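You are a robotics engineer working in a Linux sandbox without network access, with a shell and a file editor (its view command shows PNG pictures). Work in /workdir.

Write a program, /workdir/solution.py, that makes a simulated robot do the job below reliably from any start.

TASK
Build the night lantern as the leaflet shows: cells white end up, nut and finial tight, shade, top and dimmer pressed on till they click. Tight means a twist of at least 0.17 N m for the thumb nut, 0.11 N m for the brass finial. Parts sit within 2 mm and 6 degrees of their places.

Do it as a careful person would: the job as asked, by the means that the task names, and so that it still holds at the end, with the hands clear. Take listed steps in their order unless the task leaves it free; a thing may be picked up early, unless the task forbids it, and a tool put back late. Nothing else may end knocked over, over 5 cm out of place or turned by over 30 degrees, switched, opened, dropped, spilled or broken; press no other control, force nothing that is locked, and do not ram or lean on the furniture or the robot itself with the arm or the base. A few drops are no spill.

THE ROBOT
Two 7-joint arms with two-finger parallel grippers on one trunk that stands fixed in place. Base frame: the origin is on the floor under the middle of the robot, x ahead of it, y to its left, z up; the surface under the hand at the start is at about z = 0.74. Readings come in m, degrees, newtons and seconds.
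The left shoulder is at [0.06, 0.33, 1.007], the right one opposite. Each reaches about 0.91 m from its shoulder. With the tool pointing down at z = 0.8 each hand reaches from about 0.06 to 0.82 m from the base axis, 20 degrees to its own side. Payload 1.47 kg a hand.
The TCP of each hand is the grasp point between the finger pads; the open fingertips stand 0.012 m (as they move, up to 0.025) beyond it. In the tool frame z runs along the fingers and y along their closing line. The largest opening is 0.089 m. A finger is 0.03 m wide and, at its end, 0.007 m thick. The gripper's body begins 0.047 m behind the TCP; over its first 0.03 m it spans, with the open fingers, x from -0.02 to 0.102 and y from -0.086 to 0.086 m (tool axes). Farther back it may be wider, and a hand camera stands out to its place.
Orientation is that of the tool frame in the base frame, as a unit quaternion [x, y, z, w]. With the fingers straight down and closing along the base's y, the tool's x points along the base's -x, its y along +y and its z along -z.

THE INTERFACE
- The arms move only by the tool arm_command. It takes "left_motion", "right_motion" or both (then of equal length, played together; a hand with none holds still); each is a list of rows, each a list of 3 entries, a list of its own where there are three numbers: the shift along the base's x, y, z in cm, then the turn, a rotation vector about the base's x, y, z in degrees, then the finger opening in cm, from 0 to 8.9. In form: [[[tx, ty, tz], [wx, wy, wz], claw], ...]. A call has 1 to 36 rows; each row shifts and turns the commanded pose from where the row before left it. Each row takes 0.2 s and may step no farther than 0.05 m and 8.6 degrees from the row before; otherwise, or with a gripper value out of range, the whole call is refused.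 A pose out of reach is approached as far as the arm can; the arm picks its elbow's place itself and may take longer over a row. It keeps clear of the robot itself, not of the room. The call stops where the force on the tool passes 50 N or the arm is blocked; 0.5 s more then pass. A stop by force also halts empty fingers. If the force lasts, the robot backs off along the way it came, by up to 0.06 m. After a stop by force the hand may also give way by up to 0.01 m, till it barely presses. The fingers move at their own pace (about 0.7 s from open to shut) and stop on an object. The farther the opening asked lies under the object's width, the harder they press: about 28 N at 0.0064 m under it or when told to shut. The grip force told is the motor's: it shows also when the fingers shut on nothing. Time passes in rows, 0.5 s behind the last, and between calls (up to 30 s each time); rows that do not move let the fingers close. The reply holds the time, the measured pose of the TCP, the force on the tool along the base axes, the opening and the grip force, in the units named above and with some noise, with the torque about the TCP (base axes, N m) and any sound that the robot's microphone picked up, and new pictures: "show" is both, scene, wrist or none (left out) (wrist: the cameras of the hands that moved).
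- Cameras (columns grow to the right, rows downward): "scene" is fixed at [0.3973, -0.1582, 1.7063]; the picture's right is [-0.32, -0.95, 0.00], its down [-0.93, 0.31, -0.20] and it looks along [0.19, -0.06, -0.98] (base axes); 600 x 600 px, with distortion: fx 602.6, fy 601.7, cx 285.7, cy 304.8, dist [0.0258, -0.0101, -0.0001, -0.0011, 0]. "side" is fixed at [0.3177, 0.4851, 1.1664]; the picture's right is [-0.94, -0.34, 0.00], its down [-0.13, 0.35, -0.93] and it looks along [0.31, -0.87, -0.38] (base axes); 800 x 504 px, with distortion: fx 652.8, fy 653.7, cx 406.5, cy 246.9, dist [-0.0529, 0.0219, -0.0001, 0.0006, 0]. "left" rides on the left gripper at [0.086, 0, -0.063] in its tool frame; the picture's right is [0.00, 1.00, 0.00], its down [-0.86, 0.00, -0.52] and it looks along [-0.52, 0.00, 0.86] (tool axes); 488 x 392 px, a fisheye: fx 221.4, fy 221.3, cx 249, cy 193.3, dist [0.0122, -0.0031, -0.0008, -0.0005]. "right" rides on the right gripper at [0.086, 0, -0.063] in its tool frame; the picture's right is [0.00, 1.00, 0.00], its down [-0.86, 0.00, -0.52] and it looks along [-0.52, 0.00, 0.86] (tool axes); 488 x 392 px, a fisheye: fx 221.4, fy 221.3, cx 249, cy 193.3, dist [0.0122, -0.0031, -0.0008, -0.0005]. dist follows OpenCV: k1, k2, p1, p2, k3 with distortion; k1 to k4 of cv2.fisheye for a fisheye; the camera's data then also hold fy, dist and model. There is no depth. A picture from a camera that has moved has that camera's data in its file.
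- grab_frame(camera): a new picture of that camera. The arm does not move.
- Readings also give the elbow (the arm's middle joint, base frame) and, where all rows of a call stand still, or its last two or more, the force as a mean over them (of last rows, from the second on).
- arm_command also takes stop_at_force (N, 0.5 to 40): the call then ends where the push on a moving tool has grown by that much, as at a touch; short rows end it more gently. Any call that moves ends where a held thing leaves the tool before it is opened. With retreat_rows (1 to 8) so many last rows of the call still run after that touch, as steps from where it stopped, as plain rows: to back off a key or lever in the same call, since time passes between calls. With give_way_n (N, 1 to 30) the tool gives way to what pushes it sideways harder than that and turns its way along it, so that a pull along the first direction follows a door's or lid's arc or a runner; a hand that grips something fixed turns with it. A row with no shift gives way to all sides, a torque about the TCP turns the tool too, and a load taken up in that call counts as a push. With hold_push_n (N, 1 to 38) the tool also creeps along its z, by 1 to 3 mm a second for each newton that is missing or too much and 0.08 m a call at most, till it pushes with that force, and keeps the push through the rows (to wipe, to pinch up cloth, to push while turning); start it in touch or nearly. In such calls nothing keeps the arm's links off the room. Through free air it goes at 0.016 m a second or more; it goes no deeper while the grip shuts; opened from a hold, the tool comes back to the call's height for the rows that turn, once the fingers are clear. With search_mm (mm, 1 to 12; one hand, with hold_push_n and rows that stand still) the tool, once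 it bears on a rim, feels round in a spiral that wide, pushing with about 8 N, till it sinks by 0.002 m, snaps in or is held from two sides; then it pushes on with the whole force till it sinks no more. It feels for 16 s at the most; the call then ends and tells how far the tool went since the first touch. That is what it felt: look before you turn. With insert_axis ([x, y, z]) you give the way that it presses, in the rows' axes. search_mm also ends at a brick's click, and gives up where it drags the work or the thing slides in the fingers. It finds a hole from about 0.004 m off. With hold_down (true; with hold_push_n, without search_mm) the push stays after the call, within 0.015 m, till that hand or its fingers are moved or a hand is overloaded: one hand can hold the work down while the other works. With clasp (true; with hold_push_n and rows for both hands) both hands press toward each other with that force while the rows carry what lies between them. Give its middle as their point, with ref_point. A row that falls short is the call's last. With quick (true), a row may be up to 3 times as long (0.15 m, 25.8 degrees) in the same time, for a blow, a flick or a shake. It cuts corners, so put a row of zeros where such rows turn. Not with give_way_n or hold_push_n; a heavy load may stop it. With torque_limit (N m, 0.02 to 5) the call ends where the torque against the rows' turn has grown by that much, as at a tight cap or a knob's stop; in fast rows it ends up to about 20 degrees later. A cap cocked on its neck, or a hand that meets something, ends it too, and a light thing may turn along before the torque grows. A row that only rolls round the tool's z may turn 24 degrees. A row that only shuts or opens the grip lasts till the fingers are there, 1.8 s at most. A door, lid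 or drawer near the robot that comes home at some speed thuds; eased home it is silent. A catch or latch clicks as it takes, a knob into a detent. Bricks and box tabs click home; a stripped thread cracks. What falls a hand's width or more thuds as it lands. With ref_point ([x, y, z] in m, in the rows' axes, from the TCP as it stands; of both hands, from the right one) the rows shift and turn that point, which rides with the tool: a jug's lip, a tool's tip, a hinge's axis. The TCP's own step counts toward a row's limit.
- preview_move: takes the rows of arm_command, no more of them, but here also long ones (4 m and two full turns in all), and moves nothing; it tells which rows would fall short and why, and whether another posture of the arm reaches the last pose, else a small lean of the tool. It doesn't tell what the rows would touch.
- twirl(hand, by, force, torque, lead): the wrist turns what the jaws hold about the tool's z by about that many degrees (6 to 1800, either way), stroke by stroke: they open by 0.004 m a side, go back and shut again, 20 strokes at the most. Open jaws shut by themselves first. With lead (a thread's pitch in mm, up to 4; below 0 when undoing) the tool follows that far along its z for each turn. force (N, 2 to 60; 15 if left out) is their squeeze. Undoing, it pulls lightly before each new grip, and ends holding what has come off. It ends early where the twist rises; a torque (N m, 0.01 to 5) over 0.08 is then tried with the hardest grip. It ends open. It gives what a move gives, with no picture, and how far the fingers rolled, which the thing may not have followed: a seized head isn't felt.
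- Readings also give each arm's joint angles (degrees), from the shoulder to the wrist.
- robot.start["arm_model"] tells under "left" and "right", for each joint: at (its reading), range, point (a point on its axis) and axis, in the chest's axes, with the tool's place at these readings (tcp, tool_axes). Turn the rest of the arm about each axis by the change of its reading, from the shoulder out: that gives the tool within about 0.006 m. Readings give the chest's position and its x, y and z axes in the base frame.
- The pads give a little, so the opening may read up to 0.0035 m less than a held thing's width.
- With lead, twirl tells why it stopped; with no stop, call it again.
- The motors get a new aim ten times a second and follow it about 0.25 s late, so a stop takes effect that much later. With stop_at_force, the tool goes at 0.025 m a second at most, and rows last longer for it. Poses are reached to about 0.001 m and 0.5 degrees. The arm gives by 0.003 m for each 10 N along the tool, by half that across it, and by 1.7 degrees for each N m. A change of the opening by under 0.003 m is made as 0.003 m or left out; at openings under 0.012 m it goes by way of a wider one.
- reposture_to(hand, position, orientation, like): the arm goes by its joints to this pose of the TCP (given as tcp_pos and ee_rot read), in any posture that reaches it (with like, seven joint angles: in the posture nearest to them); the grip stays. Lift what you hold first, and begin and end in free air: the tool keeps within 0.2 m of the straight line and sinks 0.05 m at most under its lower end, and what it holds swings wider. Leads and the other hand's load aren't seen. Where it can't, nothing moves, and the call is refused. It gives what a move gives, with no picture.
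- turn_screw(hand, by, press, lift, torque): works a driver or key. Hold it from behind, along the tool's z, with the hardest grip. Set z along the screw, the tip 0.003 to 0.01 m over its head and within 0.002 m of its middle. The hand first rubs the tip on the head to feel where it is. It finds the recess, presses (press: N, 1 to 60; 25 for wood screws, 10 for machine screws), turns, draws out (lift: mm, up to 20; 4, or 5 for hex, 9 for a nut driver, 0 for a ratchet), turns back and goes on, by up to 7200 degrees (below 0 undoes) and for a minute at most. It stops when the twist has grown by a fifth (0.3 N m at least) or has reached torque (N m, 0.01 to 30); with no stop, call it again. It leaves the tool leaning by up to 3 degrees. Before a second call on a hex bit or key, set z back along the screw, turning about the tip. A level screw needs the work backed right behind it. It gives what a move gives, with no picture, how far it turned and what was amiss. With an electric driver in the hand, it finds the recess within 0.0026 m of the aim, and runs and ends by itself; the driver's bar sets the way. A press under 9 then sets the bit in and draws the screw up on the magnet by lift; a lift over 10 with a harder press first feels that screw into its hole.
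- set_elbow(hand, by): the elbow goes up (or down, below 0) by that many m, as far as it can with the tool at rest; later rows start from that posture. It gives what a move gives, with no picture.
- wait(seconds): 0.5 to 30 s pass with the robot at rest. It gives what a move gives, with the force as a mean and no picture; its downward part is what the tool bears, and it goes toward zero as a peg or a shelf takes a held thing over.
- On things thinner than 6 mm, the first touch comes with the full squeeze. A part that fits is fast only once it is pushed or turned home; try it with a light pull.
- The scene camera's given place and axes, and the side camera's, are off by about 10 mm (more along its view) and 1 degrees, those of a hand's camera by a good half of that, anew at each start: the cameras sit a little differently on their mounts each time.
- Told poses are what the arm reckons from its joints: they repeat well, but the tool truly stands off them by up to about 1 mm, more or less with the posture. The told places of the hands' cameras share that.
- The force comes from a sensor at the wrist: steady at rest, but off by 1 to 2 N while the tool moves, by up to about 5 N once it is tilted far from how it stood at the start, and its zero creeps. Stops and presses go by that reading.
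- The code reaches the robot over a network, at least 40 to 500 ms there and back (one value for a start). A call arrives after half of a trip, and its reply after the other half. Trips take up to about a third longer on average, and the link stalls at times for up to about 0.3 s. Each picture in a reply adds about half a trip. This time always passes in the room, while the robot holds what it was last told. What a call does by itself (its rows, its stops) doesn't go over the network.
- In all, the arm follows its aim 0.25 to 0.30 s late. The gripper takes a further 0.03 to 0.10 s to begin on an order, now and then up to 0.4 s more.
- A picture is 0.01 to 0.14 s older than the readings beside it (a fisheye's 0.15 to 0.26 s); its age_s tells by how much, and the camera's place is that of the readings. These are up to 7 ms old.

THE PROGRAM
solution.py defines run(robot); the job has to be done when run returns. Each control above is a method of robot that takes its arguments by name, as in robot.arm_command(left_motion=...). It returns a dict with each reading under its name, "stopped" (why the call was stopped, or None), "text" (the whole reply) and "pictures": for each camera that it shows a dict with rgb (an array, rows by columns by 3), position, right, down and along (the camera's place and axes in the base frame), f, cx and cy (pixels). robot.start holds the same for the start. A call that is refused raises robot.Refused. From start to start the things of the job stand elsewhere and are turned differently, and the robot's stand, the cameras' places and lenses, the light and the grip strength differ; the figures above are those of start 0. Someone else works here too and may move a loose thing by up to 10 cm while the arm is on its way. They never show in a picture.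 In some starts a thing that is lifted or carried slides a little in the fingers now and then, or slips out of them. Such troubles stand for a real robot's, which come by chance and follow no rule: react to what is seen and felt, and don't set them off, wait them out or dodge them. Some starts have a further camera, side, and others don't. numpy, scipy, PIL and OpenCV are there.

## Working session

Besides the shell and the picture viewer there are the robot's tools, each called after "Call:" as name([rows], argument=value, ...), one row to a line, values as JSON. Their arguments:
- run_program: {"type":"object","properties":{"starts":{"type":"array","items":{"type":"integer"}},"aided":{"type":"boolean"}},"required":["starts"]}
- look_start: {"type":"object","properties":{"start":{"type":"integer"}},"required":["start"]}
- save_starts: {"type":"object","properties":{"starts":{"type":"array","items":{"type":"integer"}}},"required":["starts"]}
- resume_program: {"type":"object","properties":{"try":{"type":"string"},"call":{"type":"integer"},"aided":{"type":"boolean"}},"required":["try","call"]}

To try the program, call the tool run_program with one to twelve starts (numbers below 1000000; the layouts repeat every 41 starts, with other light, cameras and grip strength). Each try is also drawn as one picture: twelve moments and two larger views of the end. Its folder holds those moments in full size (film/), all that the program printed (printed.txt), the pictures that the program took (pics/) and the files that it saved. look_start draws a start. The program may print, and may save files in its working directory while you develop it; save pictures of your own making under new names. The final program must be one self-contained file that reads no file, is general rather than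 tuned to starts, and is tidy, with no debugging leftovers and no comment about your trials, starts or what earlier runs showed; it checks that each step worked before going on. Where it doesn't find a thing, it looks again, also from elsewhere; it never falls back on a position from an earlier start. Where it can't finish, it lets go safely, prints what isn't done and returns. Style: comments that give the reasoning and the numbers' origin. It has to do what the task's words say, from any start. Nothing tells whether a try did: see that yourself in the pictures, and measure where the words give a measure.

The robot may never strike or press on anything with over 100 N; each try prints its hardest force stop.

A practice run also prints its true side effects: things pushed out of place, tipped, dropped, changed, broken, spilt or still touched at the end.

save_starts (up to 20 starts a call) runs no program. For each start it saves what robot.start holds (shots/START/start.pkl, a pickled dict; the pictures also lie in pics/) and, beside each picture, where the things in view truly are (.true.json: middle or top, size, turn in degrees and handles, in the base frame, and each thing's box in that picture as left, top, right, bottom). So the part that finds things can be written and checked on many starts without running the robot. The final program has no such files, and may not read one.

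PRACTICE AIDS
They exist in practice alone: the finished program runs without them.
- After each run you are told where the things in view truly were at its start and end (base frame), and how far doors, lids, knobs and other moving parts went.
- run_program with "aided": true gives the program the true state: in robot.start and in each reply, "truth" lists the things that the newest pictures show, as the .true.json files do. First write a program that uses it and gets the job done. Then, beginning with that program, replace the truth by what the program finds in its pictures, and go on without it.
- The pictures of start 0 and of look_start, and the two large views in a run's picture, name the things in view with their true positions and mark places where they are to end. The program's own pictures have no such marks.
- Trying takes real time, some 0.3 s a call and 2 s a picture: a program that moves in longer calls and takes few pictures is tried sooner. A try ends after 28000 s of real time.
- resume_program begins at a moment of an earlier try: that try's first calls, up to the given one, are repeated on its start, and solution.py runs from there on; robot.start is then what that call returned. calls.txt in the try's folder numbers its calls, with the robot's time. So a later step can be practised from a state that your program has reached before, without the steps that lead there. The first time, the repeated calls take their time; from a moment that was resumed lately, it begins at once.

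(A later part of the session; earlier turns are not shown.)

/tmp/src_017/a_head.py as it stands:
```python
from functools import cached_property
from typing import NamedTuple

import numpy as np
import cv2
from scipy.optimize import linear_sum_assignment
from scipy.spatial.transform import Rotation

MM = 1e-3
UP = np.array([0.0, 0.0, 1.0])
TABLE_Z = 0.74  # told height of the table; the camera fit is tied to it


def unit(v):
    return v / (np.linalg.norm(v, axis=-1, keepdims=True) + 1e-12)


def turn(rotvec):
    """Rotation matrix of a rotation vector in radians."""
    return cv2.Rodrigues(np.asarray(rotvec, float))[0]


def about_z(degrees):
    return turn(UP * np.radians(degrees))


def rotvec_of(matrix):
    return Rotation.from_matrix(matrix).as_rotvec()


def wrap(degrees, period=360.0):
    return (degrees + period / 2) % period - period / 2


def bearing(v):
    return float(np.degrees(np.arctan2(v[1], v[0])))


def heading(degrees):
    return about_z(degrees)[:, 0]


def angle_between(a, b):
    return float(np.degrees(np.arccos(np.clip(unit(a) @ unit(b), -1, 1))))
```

```bash
cd /workdir; cat src/a_head.py src/c_shape.py src/c2_parts.py src/d_view.py
```

```text
from contextlib import suppress
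from functools import cached_property
from itertools import islice, product
from typing import NamedTuple

import numpy as np
import cv2
from scipy.optimize import linear_sum_assignment
from scipy.spatial.transform import Rotation

MM = 1e-3
UP = np.array([0.0, 0.0, 1.0])
TABLE_Z = 0.74  # told height of the table; the camera fit is tied to it


def unit(v):
    return v / (np.linalg.norm(v, axis=-1, keepdims=True) + 1e-12)


def turn(rotvec):
    """Rotation matrix of a rotation vector in radians."""
    return cv2.Rodrigues(np.asarray(rotvec, float))[0]


def about_z(degrees):
    return turn(UP * np.radians(degrees))


def rotvec_of(matrix):
    return Rotation.from_matrix(matrix).as_rotvec()


def wrap(degrees, period=360.0):
    return (degrees + period / 2) % period - period / 2


def bearing(v):
    return float(np.degrees(np.arctan2(v[1], v[0])))


def heading(degrees):
    return about_z(degrees)[:, 0]


def angle_between(a, b):
    return float(np.degrees(np.arccos(np.clip(unit(a) @ unit(b), -1, 1))))


class Solid:
    """A body of revolution about an upright axis through `at` (mm).

    `outline` is its half section as (radius, height) in mm, running outward along the
    bottom, up the outside and back over the top. A third entry 0 marks a corner that
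    shows no edge. A hollow solid is a hole cut out of the others."""
    CELL = 0.25 * MM  # grid of the inside test

    def __init__(self, outline, at=(0, 0, 0), hollow=False):
        self.outline = outline
        self.points = np.array([p[:2] for p in outline], float) * MM
        self.rings = [q for p, q in zip(outline, self.points) if p[0] > 0 and len(p) == 2]
        self.at = np.array(at, float) * MM
        self.hollow = hollow
        columns, rows = (self.points.max(0) / self.CELL).astype(int) + 8
        mask = np.zeros((rows + 4, columns), np.uint8)
        corners = np.round((self.points / self.CELL + [0, 4]) * 16).astype(np.int32)
        cv2.fillPoly(mask, [corners], 1, shift=4)
        # Half a millimetre is shaved off, so that a ray that only grazes is not hidden.
        shave = cv2.dilate if hollow else cv2.erode
        self.mask = shave(mask, np.ones((5, 5), np.uint8)) > 0

    def contains(self, points):
        r = np.hypot(points[..., 0] - self.at[0], points[..., 1] - self.at[1])
        column = np.minimum(r / self.CELL + 0.5, self.mask.shape[1] - 1).astype(int)
        row = np.clip((points[..., 2] - self.at[2]) / self.CELL + 4.5, 0, self.mask.shape[0] - 1).astype(int)
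        return self.mask[row, column]

    def edges(self, eye, spacing):
        """Points and tangents of the rims and of the outline as seen from `eye`."""
        points, tangents = [], []
        for r, z in self.rings:
            a = np.linspace(0, 2 * np.pi, max(12, int(2 * np.pi * r / spacing)), endpoint=False)
            points.append(np.c_[r * np.cos(a), r * np.sin(a), np.full(len(a), z)])
            tangents.append(np.c_[-np.sin(a), np.cos(a), np.zeros(len(a))])
        eye = eye - self.at
        for (r0, z0), (r1, z1) in zip(self.points, self.points[1:]):
            if self.hollow or z1 - z0 < 3 * MM or r0 == 0:
                continue
            # The two lines of a cone along which the rays from the eye graze it.
            c = (r0 + (r1 - r0) / (z1 - z0) * (eye[2] - z0)) / (np.hypot(*eye[:2]) + 1e-9)
            if abs(c) > 0.9:
                continue
            count = max(1, int((z1 - z0) / spacing))
            s = (np.arange(count)[:, None] + 0.5) / count
            for a in np.arctan2(eye[1], eye[0]) + np.array([1, -1]) * np.arccos(c):
                low = np.array([r0 * np.cos(a), r0 * np.sin(a), z0])
                high = np.array([r1 * np.cos(a), r1 * np.sin(a), z1])
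                points.append(low + s * (high - low))
                tangents.append(np.tile(unit(high - low), (count, 1)))
        if not points:
            return np.zeros((0, 3)), np.zeros((0, 3))
        return np.vstack(points) + self.at, np.vstack(tangents)


class Shape:
    """A part's form: solids with a common origin in the middle of its underside."""

    def __init__(self, *solids):
        self.solids = solids
        self.radius = max(s.points[:, 0].max() + np.hypot(*s.at[:2]) for s in solids)
        self.height = max(s.points[:, 1].max() + s.at[2] for s in solids)
        self.skin = np.vstack([s.edges(UP, 4 * MM)[0] for s in solids])  # points round its rims

    @cached_property
    def faces(self):
        """Points all over its main body, off the edges."""
        outline = self.solids[0].points
        rings = np.vstack([np.linspace(a, b, 3 + int(np.linalg.norm(b - a) / (5 * MM)))[1:-1]
                           for a, b in zip(outline, np.roll(outline, -1, axis=0)) if a[0] or b[0]])
        return np.array([heading(a) * r + UP * z for r, z in rings for a in range(0, 360, 15)])

    def contains(self, points):
        inside = np.zeros(points.shape[:-1], bool)
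        for solid in self.solids:
            inside = inside & ~solid.contains(points) if solid.hollow else inside | solid.contains(points)
        return inside

    def edges(self, eye, spacing):
        found = [s.edges(eye, spacing) for s in self.solids]
        return np.vstack([f[0] for f in found]), np.vstack([f[1] for f in found])


class Thing:
    """A shape at a pose in the base frame."""

    def __init__(self, name, position, rotation=None, shape=None):
        self.name = name
        self.shape = shape or SHAPES[name]
        self.position = np.array(position, float)
        self.rotation = np.eye(3) if rotation is None else np.array(rotation, float)

    @property
    def axis(self):
        return self.rotation[:, 2]

    @property
    def middle(self):
        return self.position + self.axis * self.shape.height / 2

    @property
    def bound(self):
        return np.hypot(self.shape.radius, self.shape.height / 2)

    @property
    def tilt(self):
        return angle_between(self.axis, UP)

    def copy(self):
        return Thing(self.name, self.position, self.rotation, self.shape)

    def local(self, points):
        return (points - self.position) @ self.rotation

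    def placed(self, points):
        return points @ self.rotation.T + self.position

    def move(self, step):
        """Shift by step[:3] and turn about the middle by step[3:]."""
        middle = self.middle
        self.rotation = turn(step[3:]) @ self.rotation
        self.position = middle + step[:3] - self.axis * self.shape.height / 2

    def hides(self, points, eye):
        """Which of the points this thing hides from the eye."""
        ray = unit(eye - points)
        along = np.einsum("ij,ij->i", self.middle - points, ray)
        miss = np.linalg.norm(points + ray * along[:, None] - self.middle, axis=1)
        near = (miss < self.bound) & (along > -self.bound)
        hidden = np.zeros(len(points), bool)
        if near.any():
            steps = np.arange(-self.bound, self.bound, 1.2 * MM)  # the thinnest wall is 2.4 mm
            t = np.clip(along[near, None] + steps, 0.6 * MM, np.linalg.norm(eye - points[near], axis=1)[:, None])
            walk = self.local(points[near])[:, None] + t[..., None] * (ray[near] @ self.rotation)[:, None]
            hidden[near] = self.shape.contains(walk).any(1)
        return hidden


def gap(a, b):
    """The room between two upright things, seen from above."""
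    return float(np.hypot(*(a.middle - b.middle)[:2]) - a.shape.radius - b.shape.radius)



# The kit. Outer sizes are the parts' own; rims, bores and steps were measured from
# pictures at close range and are good to about 0.2 mm.
def tube(inner, outer, height):
    return Shape(Solid([(inner, 0), (outer, 0), (outer, height), (inner, height)]))


PIN = heading(-90) * 44.0  # the dimmer's pin on the foot, mm
SOCKETS = [heading(90 + 120 * k) * 12.1 for k in range(3)]  # one lies opposite the pin
SHAPES = {
    "foot": Shape(Solid([(0, 0), (56, 0), (56, 13), (53, 16), (22.8, 16), (22.8, 34.7), (2.6, 35, 0), (2.6, 87), (0, 87)]),
                  Solid([(0, 15), (2.4, 15, 0), (2.4, 22.5), (0, 22.5)], PIN),
                  *(Solid([(0, 17), (7.75, 17, 0), (7.75, 35.2), (7.75, 36, 0), (0, 36)], at, hollow=True) for at in SOCKETS)),
    "pin": Shape(Solid([(0, 0), (2.4, 0, 0), (2.4, 6.5), (0, 6.5)])),
    "socket": Shape(Solid([(7.75, 0, 0), (7.75, 0.1)])),  # its rim alone
    "cell": Shape(Solid([(0, 0), (7.2, 0), (7.2, 38.4), (7.2, 48.9), (2.7, 48.9, 0), (2.7, 50.2), (0, 50.2)])),
    "barrel": tube(23.4, 26.8, 52),
    "dimmer": Shape(Solid([(0, 0), (8.4, 0), (8.4, 14.3), (0, 15)])),
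    "collar": tube(27.4, 30, 11.9),
    "plate": Shape(Solid([(3.4, 0), (27, 0), (27, 8.3), (22.4, 8), (22.6, 13.7), (20, 13.6), (19.9, 8.2), (3.4, 8)])),
    "nut": Shape(Solid([(3.6, 0), (7, 0), (7, 6, 0), (12.3, 6), (12.3, 15.8), (3.6, 16)])),
    "filter": tube(15.9, 18.85, 34),
    "shade": Shape(Solid([(23.2, 0), (27, 0), (26.3, 18, 0), (25, 36, 0), (23.6, 52), (20.05, 52)])),
    "top": Shape(Solid([(0, 0), (19.7, 0), (19.7, 6, 0), (25, 6), (25, 14), (15, 17, 0), (2.3, 18.5, 0), (2.3, 26), (0, 26)])),
    "finial": Shape(Solid([(0, 0), (9, 0), (9, 12, 0), (12.5, 15.3), (12.5, 23.9), (8, 28.2), (0, 28.2)])),
}
# How far a part's axis can lean when it has fallen and come to rest, from the faces of its hull.
# The plain tubes are the same both ways up.
RESTS = {"cell": (90,), "barrel": (90,), "dimmer": (90, 180), "collar": (90,), "plate": (180,), "nut": (48, 90, 180),
         "filter": (90,), "shade": (93.5, 180), "top": (152,), "finial": (77, 90, 180)}


def resting(name, spot, tilt, toward):
    """A part on the table with its middle over the spot and its axis leaning toward a bearing."""
    thing = Thing(name, spot, about_z(toward) @ turn([0, np.radians(tilt), 0]))
    thing.position += spot - thing.middle
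    thing.position[2] += TABLE_Z - thing.placed(thing.shape.skin)[:, 2].min()
    return thing


class Fit(NamedTuple):
    """How a part is held and how it goes on."""
    width: float  # between the fingers
    tips: float  # the fingertips above its underside
    lowest: float  # any lower, they would meet the lantern or the part the palm
    highest: float  # any higher, they would not hold it
    entry: float  # its underside above the foot's, where it would strike a rim if it were off
    seat: float  # the same where it belongs
    onto: str  # the part that guides it
    finish: str


FITS = {name: Fit(*np.multiply(sizes, MM), onto, finish) for name, *sizes, onto, finish in [
    ("foot", 45.6, 21, 18, 28, 0, 0, "", ""),
    ("cell", 14.4, 34, 22, 42, 35, 16, "foot", "lower"),
    ("barrel", 53.6, 32, 22, 44, 35, 16, "foot", "lower"),
    ("dimmer", 16.8, 4, 3, 8, 22.5, 16, "foot", "press"),
    ("collar", 60.0, 2, 1, 6, 68, 16, "barrel", "let fall"),
    ("plate", 53.6, 2, 0, 4, 87, 68, "foot", "lower"),
    ("nut", 24.2, 8, 6, 11, 87, 77, "foot", "screw"),
    ("filter", 37.7, 16, 8, 27, 82, 77, "plate", "lower"),
    ("shade", 48.5, 36, 26, 43, 82, 77, "plate", "press"),
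    ("top", 49.7, 6.5, 3, 9, 129, 123, "shade", "press"),
    ("finial", 24.8, 13, 5, 19, 149, 141, "top", "screw")]}
# The leaflet's order, with each part's place on the foot (mm).
STEPS = ([("cell", socket) for socket in SOCKETS] + [("barrel", np.zeros(3)), ("dimmer", PIN)]
         + [(name, np.zeros(3)) for name in ("collar", "plate", "nut", "filter", "shade", "top", "finial")])


def tip_reach(opening):
    """How far the fingertips stand beyond the TCP.

    The fingers swing on links; a link of 55 mm gives the told 12 mm when open and 25 mm
    at the most."""
    return np.sqrt(0.055 ** 2 - (opening / 2 - 0.009) ** 2) - 0.030


def finger_boxes(opening):
    """The fingers as boxes (low corner, high corner) in the tool frame."""
    half, tip = opening / 2, tip_reach(opening)
    one_side = [((-0.015, half, tip - 0.045), (0.015, half + 0.007, tip)),  # pad
                ((-0.015, half, tip - 0.062), (0.015, half + 0.013, tip - 0.008)),  # its back
                ((-0.018, half, -0.075), (0.018, half + 0.030, tip - 0.045))]  # links
    boxes = np.array(one_side)
    mirrored = boxes * [1, -1, 1]
    mirrored[:, :, 1] = mirrored[:, ::-1, 1].copy()
    return np.concatenate([boxes, mirrored])


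MAT = np.array([70.0, 90.0, 58.0])  # the mat's red, green and blue where it is well lit
# The parts' colours, as shares of red, green and blue. Grey and black count as white.
TINTS = {"white": (0.35, 0.345, 0.305), "blue": (0.18, 0.24, 0.58), "green": (0.21, 0.57, 0.22), "brass": (0.52, 0.38, 0.10)}


class View:
    """A picture with its camera.

    `mount` is the camera's error as shift and turn in its own axes. All views of one
    camera share the array, so that they follow when it is fitted anew. `hand` is the tool's
    (position, axes, opening) for a camera that rides on a gripper."""

    def __init__(self, picture, mount, hand=None):
        self.picture, self.mount, self.hand = picture, mount, hand
        self.told_position = np.array(picture["position"], float)
        self.told_axes = np.array([picture["right"], picture["down"], picture["along"]], float).T
        self.fisheye = picture.get("model") == "fisheye"
        self.focal = np.array([picture["f"], picture.get("fy", picture["f"])])
        self.centre = np.array([picture["cx"], picture["cy"]])
        self.dist = np.array(picture.get("dist", np.zeros(5)), float)
        self.rgb = np.asarray(picture["rgb"], np.float32)
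        # Edges are taken relative to the brightness round them, so that one in the hand's
        # shadow counts like one in the light; the offset keeps dark grain from counting.
        self.tone = cv2.GaussianBlur(self.rgb, (0, 0), 0.6) + 25

    @property
    def eye(self):
        return self.told_position + self.told_axes @ self.mount[:3]

    @property
    def axes(self):
        return self.told_axes @ turn(self.mount[3:])

    def pixels(self, points):
        c = (points - self.eye) @ self.axes
        k = self.dist
        if self.fisheye:
            r = np.hypot(c[..., 0], c[..., 1]) + 1e-12
            t = np.arctan2(r, c[..., 2])
            bent = t * np.polyval([k[3], k[2], k[1], k[0], 1], t * t)
            flat = c[..., :2] * (bent / r)[..., None]
        else:
            x, y = (c[..., i] / np.maximum(c[..., 2], 1e-3) for i in (0, 1))
            r2 = np.minimum(x * x + y * y, 1.0)
            radial = np.polyval([k[4], k[1], k[0], 1], r2)
            flat = np.stack([x * radial + 2 * k[2] * x * y + k[3] * (r2 + 2 * x * x),
                             y * radial + k[2] * (r2 + 2 * y * y) + 2 * k[3] * x * y], -1)
        return flat * self.focal + self.centre

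    def rays(self, pixels):
        pixels = np.asarray(pixels, float).reshape(-1, 1, 2)
        matrix = np.array([[self.focal[0], 0, self.centre[0]], [0, self.focal[1], self.centre[1]], [0, 0, 1]])
        undistort = cv2.fisheye.undistortPoints if self.fisheye else cv2.undistortPoints
        flat = undistort(pixels, matrix, self.dist).reshape(-1, 2)
        return np.c_[flat, np.ones(len(flat))] @ self.axes.T

    def on_plane(self, pixels, z):
        """Where the rays through the pixels meet the level plane at height z."""
        rays = self.rays(pixels)
        return self.eye + rays * ((z - self.eye[2]) / np.minimum(rays[:, 2], -1e-3))[:, None]

    def in_frame(self, pixels, margin=4):
        rows, columns = self.rgb.shape[:2]
        inside = (pixels > margin).all(-1) & (pixels < [columns - 1 - margin, rows - 1 - margin]).all(-1)
        if self.fisheye:  # the image circle is as wide as the picture
            inside &= np.linalg.norm(pixels - self.centre, axis=-1) < columns / 2 - 8 - margin
        return inside

    def behind_hand(self, points, margin=1.0 * MM):
        """Which points the camera's own gripper hides."""
        if self.hand is None:
            return np.zeros(len(points), bool)
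        position, axes, opening = self.hand
        boxes = np.concatenate([finger_boxes(opening), [((-0.04, -0.06, -0.2), (0.02, 0.06, -0.043))]])
        start = (self.eye - position) @ axes
        ray = ((points - self.eye) @ axes)[:, None] + 1e-12
        a, b = (boxes[:, 0] - margin - start) / ray, (boxes[:, 1] + margin - start) / ray
        enter, leave = np.minimum(a, b).max(-1), np.maximum(a, b).min(-1)
        return ((enter < leave) & (enter < 1) & (leave > 0)).any(1)

    def shows(self, points, things=()):
        """Which points are in the picture and hidden neither by the hand nor by the things."""
        seen = self.in_frame(self.pixels(points)) & ~self.behind_hand(points)
        for thing in things:
            seen[seen] = ~thing.hides(points[seen], self.eye)
        return seen

    def scale_at(self, point):
        """Metres to a pixel."""
        return np.linalg.norm(point - self.eye) / self.focal[0]

    def sample(self, image, pixels, mode=cv2.INTER_LINEAR):
        grid = pixels.reshape(len(pixels), -1, 2).astype(np.float32)
        values = cv2.remap(image, grid, None, mode, borderMode=cv2.BORDER_REPLICATE)
        return values.reshape(pixels.shape[:-1] + image.shape[2:])

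    @cached_property
    def clear(self):
        """The part of the picture that shows the room, not the hand or the lens's rim."""
        rows, columns = self.rgb.shape[:2]
        pixels = np.stack(np.meshgrid(np.arange(1.5, columns, 4), np.arange(1.5, rows, 4)), -1)
        hidden = self.behind_hand(self.eye + self.rays(pixels), margin=3 * MM).reshape(pixels.shape[:2])
        return cv2.resize(np.float32(self.in_frame(pixels) & ~hidden), (columns, rows))

    @cached_property
    def colours(self):
        """The picture with the light's colour and strength taken out, as the mat shows them."""
        rgb = cv2.GaussianBlur(self.rgb, (0, 0), 0.8)
        red, green, blue = cv2.split(rgb)
        mat = rgb[(green > 1.12 * red) & (green > 1.15 * blue) & (green > 15)]
        lit = mat[mat[:, 1] >= np.median(mat[:, 1])] if len(mat) > 100 else MAT[None]
        return rgb * np.float32(MAT / np.median(lit, axis=0))

    @cached_property
    def trust(self):
        """How much each pixel's colour counts: little in the arm's shadow, where grain drowns it."""
        light = cv2.dilate(cv2.blur(self.colours[..., 1], (7, 7)), np.ones((21, 21), np.uint8)) / MAT[1]
        return np.float32(np.clip(light, 0.4, 1) ** 2 * self.clear)

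    @cached_property
    def mat(self):
        """Where the picture surely shows the mat: within 0.06 rad of its hue, and not too dark to tell."""
        return np.float32((unit(self.colours) @ unit(MAT) > np.cos(0.06)) & (self.colours[..., 1] > 20)) * self.clear

    @cached_property
    def tints(self):
        """For each pixel and tint, how far its colour has gone from the mat's toward that tint (0 to 1)."""
        mat = MAT / MAT.sum()
        away = (self.colours + 10 * mat) / (self.colours.sum(-1, keepdims=True) + 10) - mat  # dark grain counts as mat
        ways = np.array(list(TINTS.values())) - mat
        share = away @ ways.T / (ways ** 2).sum(1)
        return np.float32(np.clip(2 * share - 0.4, 0, 1) * (unit(away) @ unit(ways).T > 0.85))
```

```bash
cd /workdir; cat src/e_fit.py src/f_find.py src/g_room.py
```

```text
EDGE_HALF = 0.035  # slope of the tone, per pixel, at which an edge counts half


def saturate(slope):
    return slope / (slope + EDGE_HALF)


def disc_of(radius):
    """The whole-numbered points within a radius."""
    span = np.arange(-round(radius), round(radius) + 1.0)
    points = np.stack(np.meshgrid(span, span), -1).reshape(-1, 2)
    return points[np.linalg.norm(points, axis=1) <= radius + 0.5]


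def robust_step(jacobian, residuals, weights, spreads, scales):
    """Least squares with a prior (`spreads`), heeding ever less what is off by more than the scale."""
    step = np.zeros(len(spreads))
    for scale in scales:
        w = weights / (1 + ((residuals - jacobian @ step) / scale) ** 2) ** 2
        step = np.linalg.solve((jacobian.T * w) @ jacobian + np.diag(np.power(spreads, -2.0)), (jacobian.T * w) @ residuals)
    return step


class Outline:
    """The edges of a thing that a view shows, with their normals in the picture."""

    def __init__(self, view, thing, others=(), spacing=2.5):
        self.view, self.thing = view, thing
        points, tangents = thing.shape.edges(thing.local(view.eye), spacing * view.scale_at(thing.middle))
        seen = view.shows(thing.placed(points), [thing, *others])
        self.local, tangents = points[seen], tangents[seen] @ thing.rotation.T
        self.count = len(self.local)
        self.pixels = view.pixels(self.points)
        self.along = unit(view.pixels(self.points + tangents * 0.1 * MM) - self.pixels)
        self.normals = self.along[:, ::-1] * [1, -1]

    @property
    def points(self):
        return self.thing.placed(self.local)

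    def contrast(self, shifts):
        """Mean edge strength across the outline, less that along it, for shifts in pixels."""
        view = self.view
        at = self.pixels[:, None] + shifts
        total = 0
        for sign, way in ((1, self.normals), (-1, self.along)):
            step = 0.8 * way[:, None]
            ahead, behind = view.sample(view.tone, at + step), view.sample(view.tone, at - step)
            slope = (ahead - behind) / (0.8 * (ahead + behind))
            total = total + sign * saturate(np.linalg.norm(slope, axis=-1))
        return total.mean(0)

    def slide(self, reach):
        """Lay the outline where it fits the picture best, up to `reach` pixels away."""
        shifts = disc_of(reach)
        self.pixels = self.pixels + shifts[np.argmax(self.contrast(shifts))]

    def measure(self, reach):
        """Find the picture's edge next to each point, to a fraction of a pixel."""
        offsets = np.arange(-reach - 1, reach + 1.01, 0.5)
        line = self.pixels[:, None] + offsets[:, None] * self.normals[:, None]
        tone = sum(self.view.sample(self.view.tone, line + s * self.along[:, None], cv2.INTER_CUBIC)
                   for s in (-1.0, 0.0, 1.0)) / 3
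        slope = np.linalg.norm((tone[:, 2:] - tone[:, :-2]) / tone.mean(1, keepdims=True), axis=-1)
        left, mid, right = slope[:, :-2], slope[:, 1:-1], slope[:, 2:]
        offsets = offsets[2:-2]
        merit = saturate(mid) * ((mid >= left) & (mid > right)) * np.exp(-0.5 * (offsets / reach) ** 2)
        rows, best = np.arange(self.count), merit.argmax(1)
        a, b, c = left[rows, best], mid[rows, best], right[rows, best]
        offset = offsets[best] + np.clip(0.25 * (a - c) / np.minimum(a - 2 * b + c, -1e-9), -0.25, 0.25)
        self.found = self.pixels + offset[:, None] * self.normals
        self.weights = saturate(b) ** 2 * (merit[rows, best] > 0)

    def residuals(self):
        return np.einsum("ij,ij->i", self.found - self.view.pixels(self.points), self.normals)

    def slopes(self):
        """Pixels across each edge for a metre that its point moves along x, y and z."""
        moved = self.view.pixels(self.points[:, None] + np.eye(3) * 1e-5) - self.view.pixels(self.points)[:, None]
        return np.einsum("ikj,ij->ik", moved, self.normals) / 1e-5


# What a fit may change: rows of (shift, turn) in the base frame.
ON_TABLE = np.eye(6)[[0, 1]]
ON_TABLE_TURNING = np.eye(6)[[0, 1, 5]]


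def outlines_of(thing, views, others=(), spacing=2.5):
    """The thing's outlines in the views that show enough of it from near enough."""
    near = (v for v in views if np.linalg.norm(v.eye - thing.middle) < 0.42)
    others = [t for t in others if t is not thing]
    return [o for o in (Outline(v, thing, others, spacing) for v in near) if o.count >= 8]


def snap(thing, views, steps, others=()):
    """Move the thing by that one of the small steps (shift, turn) which lays it best on the views' edges.

    Returns their mean contrast there."""
    total, outlines = np.zeros(len(steps)), outlines_of(thing, views, others, spacing=4.0)
    if not outlines:
        return 0.0
    for outline in outlines:
        points = outline.points[:, None]
        moved = points + steps[:, :3] + np.cross(steps[:, 3:], points - thing.middle)
        total += outline.count * outline.contrast(outline.view.pixels(moved) - outline.pixels[:, None])
    thing.move(steps[np.argmax(total)])
    return float(total.max() / sum(outline.count for outline in outlines))


def slides(reach):
    """Steps of a millimetre on the level, out to a reach."""
    return disc_of(reach / MM) * MM @ ON_TABLE


def refine(thing, views, freedom=ON_TABLE, others=(), reaches=(2.5, 1.5, 1.5)):
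    """Fit the thing's pose to the edges in the views; returns their mean contrast."""
    outlines = []
    for reach in reaches:
        outlines = outlines_of(thing, views, others)
        if not outlines:
            return 0.0
        for outline in outlines:
            outline.measure(reach)
        slopes = np.vstack([o.slopes() for o in outlines])
        levers = np.vstack([o.points for o in outlines]) - thing.middle
        jacobian = np.c_[slopes, np.cross(levers, slopes)] @ freedom.T
        residuals = np.concatenate([o.residuals() for o in outlines])
        weights = np.concatenate([o.weights for o in outlines])
        spreads = np.abs(freedom) @ ([0.01] * 3 + [0.2] * 3)  # a weak pull holds what the edges leave open
        step = robust_step(jacobian, residuals, weights, spreads, reach * np.array([1.0, 0.7, 0.5, 0.5]))
        thing.move(step @ freedom)
    return float(np.average([o.contrast(np.zeros((1, 2)))[0] for o in outlines], weights=[o.count for o in outlines]))


def calibrate(views, things, slack=0.0):
    """One round of fitting the camera's mount and the things' places on the table together.

    With a slack (m), each outline is first sought that far from where it is expected."""
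    size = 6 + 3 * len(things) + 3 * len(views)
    jacobians, outlines = [], []
    for i, thing in enumerate(things):
        for outline in outlines_of(thing, views, things):
            view = outline.view
            if slack:
                outline.slide(slack / view.scale_at(thing.middle))
            outline.measure(2.0)
            slopes, jacobian = outline.slopes(), np.zeros((outline.count, size))
            jacobian[:, :6] = -np.c_[slopes @ view.told_axes, np.cross(outline.points - view.eye, slopes) @ view.axes]
            jacobian[:, 6 + 3 * i:][:, :3] = np.c_[slopes[:, :2], np.cross(outline.points - thing.middle, slopes)[:, 2]]
            jacobian[:, 6 + 3 * (len(things) + views.index(view)):][:, :3] = -slopes  # the arm's own error there
            jacobians.append(jacobian)
            outlines.append(outline)
    if not outlines:
        return
    spreads = np.r_[[0.01] * 3, [0.003 if slack else 0.01] * 3, [0.01, 0.01, 0.1] * len(things), [0.3 * MM] * 3 * len(views)]
    step = robust_step(np.vstack(jacobians), np.concatenate([o.residuals() for o in outlines]),
                       np.concatenate([o.weights for o in outlines]), spreads, np.geomspace(2 + 2 * slack / MM, 1, 8))
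    views[0].mount += step[:6]
    for i, thing in enumerate(things):
        thing.move(step[6 + 3 * i:][:3] @ ON_TABLE_TURNING)


LEVELS = (7 * MM, 22 * MM, 44 * MM)
# Each part's tint at these heights.
COATS = {"foot": ["blue"], "cell": ["green", "green", "white"], "barrel": ["blue"] * 3, "dimmer": ["white"],
         "collar": ["brass"], "plate": ["white"], "nut": ["brass"], "filter": ["brass"] * 2, "shade": ["white"] * 3,
         "top": ["white"], "finial": ["brass"] * 2}


def coat_share(thing, views, others):
    """How much of what the views show of the thing has its colour (0 to 1)."""
    faces, coats = thing.shape.faces, COATS[thing.name]
    levels = np.abs(faces[:, 2:] - LEVELS[:len(coats)]).argmin(1)
    tints = np.array([list(TINTS).index(coat) for coat in coats])[levels]
    shares = []
    for view in views:
        seen = view.shows(thing.placed(faces), [thing, *others])
        if seen.any():
            shares += list(view.sample(view.tints, view.pixels(thing.placed(faces[seen])))[np.arange(seen.sum()), tints[seen]])
    return float(np.mean(shares)) if shares else 0.0


class Search:
    """Finds parts that stand on the mat: by colour where they may be, by their edges whether they are."""

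    def __init__(self, room, views):
        self.room, self.views = room, views
        self.maps = []  # per level, the mean tint that the views show at each spot
        for level in LEVELS:
            grid, tints, weights = room.grid(TABLE_Z + level), 0, 0.02
            for view in views:
                pixels = view.pixels(grid)
                weight = view.sample(view.trust, pixels) * np.exp(-(np.linalg.norm(grid - view.eye, axis=-1) / 0.4) ** 6)
                tints, weights = tints + view.sample(view.tints, pixels) * weight[..., None], weights + weight[..., None]
            self.maps.append(np.float32(tints / weights))

    def likeness(self, name):
        """For each spot: how much of the part's tint lies where the part would be, less that round it."""
        shape, cell = SHAPES[name], self.room.CELL
        span = np.arange(-int(shape.radius / cell) - 7, int(shape.radius / cell) + 8) * cell
        x, y = np.meshgrid(span, span)

        def mean(level, tint, mask):
            return cv2.filter2D(self.maps[level][..., list(TINTS).index(tint)], -1, np.float32(mask / mask.sum()))
        inside = [mean(i, tint, shape.contains(np.stack([x, y, np.full_like(x, LEVELS[i])], -1))) for i, tint in enumerate(COATS[name])]
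        halo = np.abs(np.hypot(x, y) - shape.radius - 9 * MM) < 4 * MM
        return np.mean(inside, axis=0) - mean(0, COATS[name][0], halo)

    def best_spots(self, likeness, radius, count, least):
        """The spots on the mat where a likeness peaks, with its values."""
        room, grid = self.room, self.room.grid()
        likeness = likeness * (room.Y > room.wall - 0.02) * (room.X[:, None] > room.front) * room.apart(radius)
        for _ in range(count):
            best = np.unravel_index(np.argmax(likeness), likeness.shape)
            if likeness[best] < least:
                return
            yield grid[best], float(likeness[best])
            likeness[np.linalg.norm(grid - grid[best], axis=-1) < radius + 10 * MM] = 0

    def peaks(self, name, count):
        """Where the part may stand."""
        return [(Thing(name, spot), value) for spot, value in self.best_spots(self.likeness(name), SHAPES[name].radius, count, 0.15)]

    def blobs(self, name, count):
        """Where the part may lie, whichever way: patches of its tint that no known thing explains."""
        room, shape = self.room, SHAPES[name]
        tint = self.maps[0][..., list(TINTS).index(COATS[name][0])].copy()
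        for thing in room.things:
            tint[np.linalg.norm((room.grid() - thing.middle)[..., :2], axis=-1) < thing.shape.radius + 6 * MM] = 0
        size = np.hypot(shape.radius, shape.height / 2)
        near, wide = (cv2.GaussianBlur(tint, (0, 0), share * size / room.CELL) for share in (0.5, 1.5))
        return [spot for spot, _ in self.best_spots(near - 2 * wide, size, count, 0.02)]

    def parts(self, names, taken=()):
        """The best match of the named parts to spots that no taken thing stands on; what is not found is left out."""
        spots, found = [], {}
        for name in dict.fromkeys(names):
            for thing, likeness in self.peaks(name, names.count(name) + 7):
                if any(gap(thing, t) < -4 * MM for t in taken):
                    continue
                snap(thing, self.views, slides(5 * MM))
                score = refine(thing, self.views, others=taken) * likeness ** 0.5
                if score < 0.16:  # true parts score 0.18 to 0.4, other things up to 0.14
                    continue
                spot = next((i for i, t in enumerate(spots) if gap(thing, t) < 0), len(spots))
                spots += [thing] * (spot == len(spots))
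                found[name, spot] = max(found.get((name, spot), (0, None)), (score, thing), key=lambda f: f[0])
        # Plate and top, nut and finial are alike; each fits its own spot better than the other does.
        scores = np.array([[found.get((name, i), (0,))[0] for i in range(len(spots))] for name in names])
        pairs = zip(*linear_sum_assignment(scores, maximize=True))
        return [found[names[row], spot][1] for row, spot in pairs if scores[row, spot] > 0]




def best_rest(name, spot, views, others):
    """The way of standing or lying near a spot that fits close pictures best, and its merit."""
    fits = []
    for tilt in (0, *RESTS.get(name, ())):
        part = resting(name, spot, tilt, 0)
        turns = np.arange(0, 360, np.degrees(2 * MM / part.bound)) if tilt % 180 else [0]  # its ends move by 2 mm
        poses = [resting(name, spot, tilt, toward) for toward in turns]
        poses.sort(key=lambda pose: -snap(pose, views, slides(10 * MM), others))
        for pose in poses[:6]:
            contrast = refine(pose, views, ON_TABLE_TURNING, others)
            fits.append((contrast * coat_share(pose, views, others) ** 0.5, pose))
    return max(fits, key=lambda fit: fit[0])

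class Room:
    """What the arms must keep clear of: the wall, and a height map of the table."""
    CELL = 2 * MM
    X = np.arange(0.2, 1.1, CELL)  # covers what either hand can reach
    Y = np.arange(-0.75, 0.5, CELL)

    def __init__(self):
        self.wall = self.front = None  # y of the wall on the right, x of the mat's near edge
        self.clutter = np.zeros((len(self.X), len(self.Y)), np.float32)  # all that is no lantern part
        self.things = []
        self.unsure = []  # what may be there and has not been looked at yet
        self.nearer = 0.0  # by how much the wall was felt to be nearer than it looks
        self.maps = {}  # the height maps last asked for

    def grid(self, z=TABLE_Z):
        return np.stack(np.broadcast_arrays(self.X[:, None], self.Y, z), -1)

    def cells(self, points):
        return (np.clip(np.round((points[..., 0] - self.X[0]) / self.CELL), 0, len(self.X) - 1).astype(int),
                np.clip(np.round((points[..., 1] - self.Y[0]) / self.CELL), 0, len(self.Y) - 1).astype(int))

    def chart(self, views, doubt=0.0):
        """Map the wall and the clutter: what no view shows as mat is taken to be in the way."""
        mat, grid = np.zeros(self.clutter.shape, np.uint8), self.grid()
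        for view in views:
            steep = unit(view.eye - grid)[..., 2] > 0.5  # flatter rays magnify the camera's error
            mat |= (view.sample(view.mat, view.pixels(grid)) > 0.5) & steep
        mat = cv2.morphologyEx(mat, cv2.MORPH_OPEN, np.ones((3, 3), np.uint8))
        _, labels, stats, _ = cv2.connectedComponentsWithStats(mat)
        mat = labels == 1 + np.argmax(stats[1:, cv2.CC_STAT_AREA])
        # Things hide bits of the mat's edges, so an edge is where the outermost quarter of it lies.
        right = np.percentile(self.Y[mat.argmax(1)][mat.any(1)], 25)
        self.front = np.percentile(self.X[mat.argmax(0)][mat.any(0)], 25)
        self.wall = right - 0.013 + doubt + self.nearer  # a wooden rim lies between mat and wall
        free = mat | (self.X[:, None] < self.front + 0.01) | (self.Y < right + 0.006)
        # Heights are not measured. The leaflets lean back at 54 degrees up to 0.27 m, and
        # the small things of the other kit are less than 0.07 m tall.
        depth = self.X[:, None] - np.maximum.accumulate(np.where(free, self.X[:, None], 0))
        self.clutter = np.float32(np.clip(1.5 * depth, 0.07, 0.28) * ~free)
        self.maps = {}

    def apart(self, radius):
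        """Where a thing of this radius would have mostly bare mat round it, as a leaflet's edge has not."""
        span = np.arange(-radius - 0.03, radius + 0.03, self.CELL)
        ring = np.abs(np.hypot(span[:, None], span) - radius - 0.018) < 0.01
        return cv2.filter2D(np.float32(self.clutter == 0), -1, np.float32(ring / ring.sum())) > 0.6

    def explain(self, things):
        """Take known things, and the bits of mat that they hide, out of the clutter."""
        self.things = things
        blocked = np.uint8(self.clutter > 0)
        for thing in things:
            blocked[np.linalg.norm((self.grid() - thing.middle)[..., :2], axis=-1) < thing.bound + 0.01] = 0
        self.clutter *= cv2.morphologyEx(blocked, cv2.MORPH_OPEN, np.ones((3, 3), np.uint8))
        self.maps = {}

    def stamped(self, things):
        """The height map with the things in it, drawn as piles of discs from the bottom up."""
        discs = []
        for thing in things:
            tilt, toward = np.radians(thing.tilt), bearing(thing.axis)
            for solid in (s for s in thing.shape.solids if not s.hollow):
                for a, b in zip(solid.points, solid.points[1:]):
                    for r, z in np.linspace(a, b, 2 + int(abs(b[1] - a[1]) / (4 * MM))):
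                        x, y, z = thing.placed(solid.at + UP * z)
                        discs.append((z + r * np.sin(tilt) - TABLE_Z, y - self.Y[0], x - self.X[0],
                                      max(r * abs(np.cos(tilt)), min(r, 3 * MM)), r, toward))
        heights = np.zeros_like(self.clutter)
        for height, *sizes, toward in sorted(discs):
            column, row, short, long = (int(size / self.CELL * 16) for size in sizes)
            cv2.ellipse(heights, (column, row), (short, long), 90 - toward, 0, 360, float(height), -1, shift=4)
        return np.maximum(heights, self.clutter)

    def heights(self, margin, without=()):
        """The height map with everything widened by the margin."""
        things, width = [t for t in self.things + self.unsure if t not in without], int(round(margin / self.CELL))
        key = width, *((t.shape, *t.position, *t.axis) for t in things)
        if key not in self.maps:
            disc = cv2.getStructuringElement(cv2.MORPH_ELLIPSE, (2 * width + 1,) * 2)
            heights = cv2.dilate(self.heights(0, without), disc) if width else self.stamped(things)
            self.maps = dict(list(self.maps.items())[-30:] + [(key, heights)])
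        return self.maps[key]

    def headroom(self, points, margin, without=()):
        """How far the lowest of the points stays above what lies under it."""
        return float((points[:, 2] - TABLE_Z - self.heights(margin, without)[self.cells(points)]).min())
```

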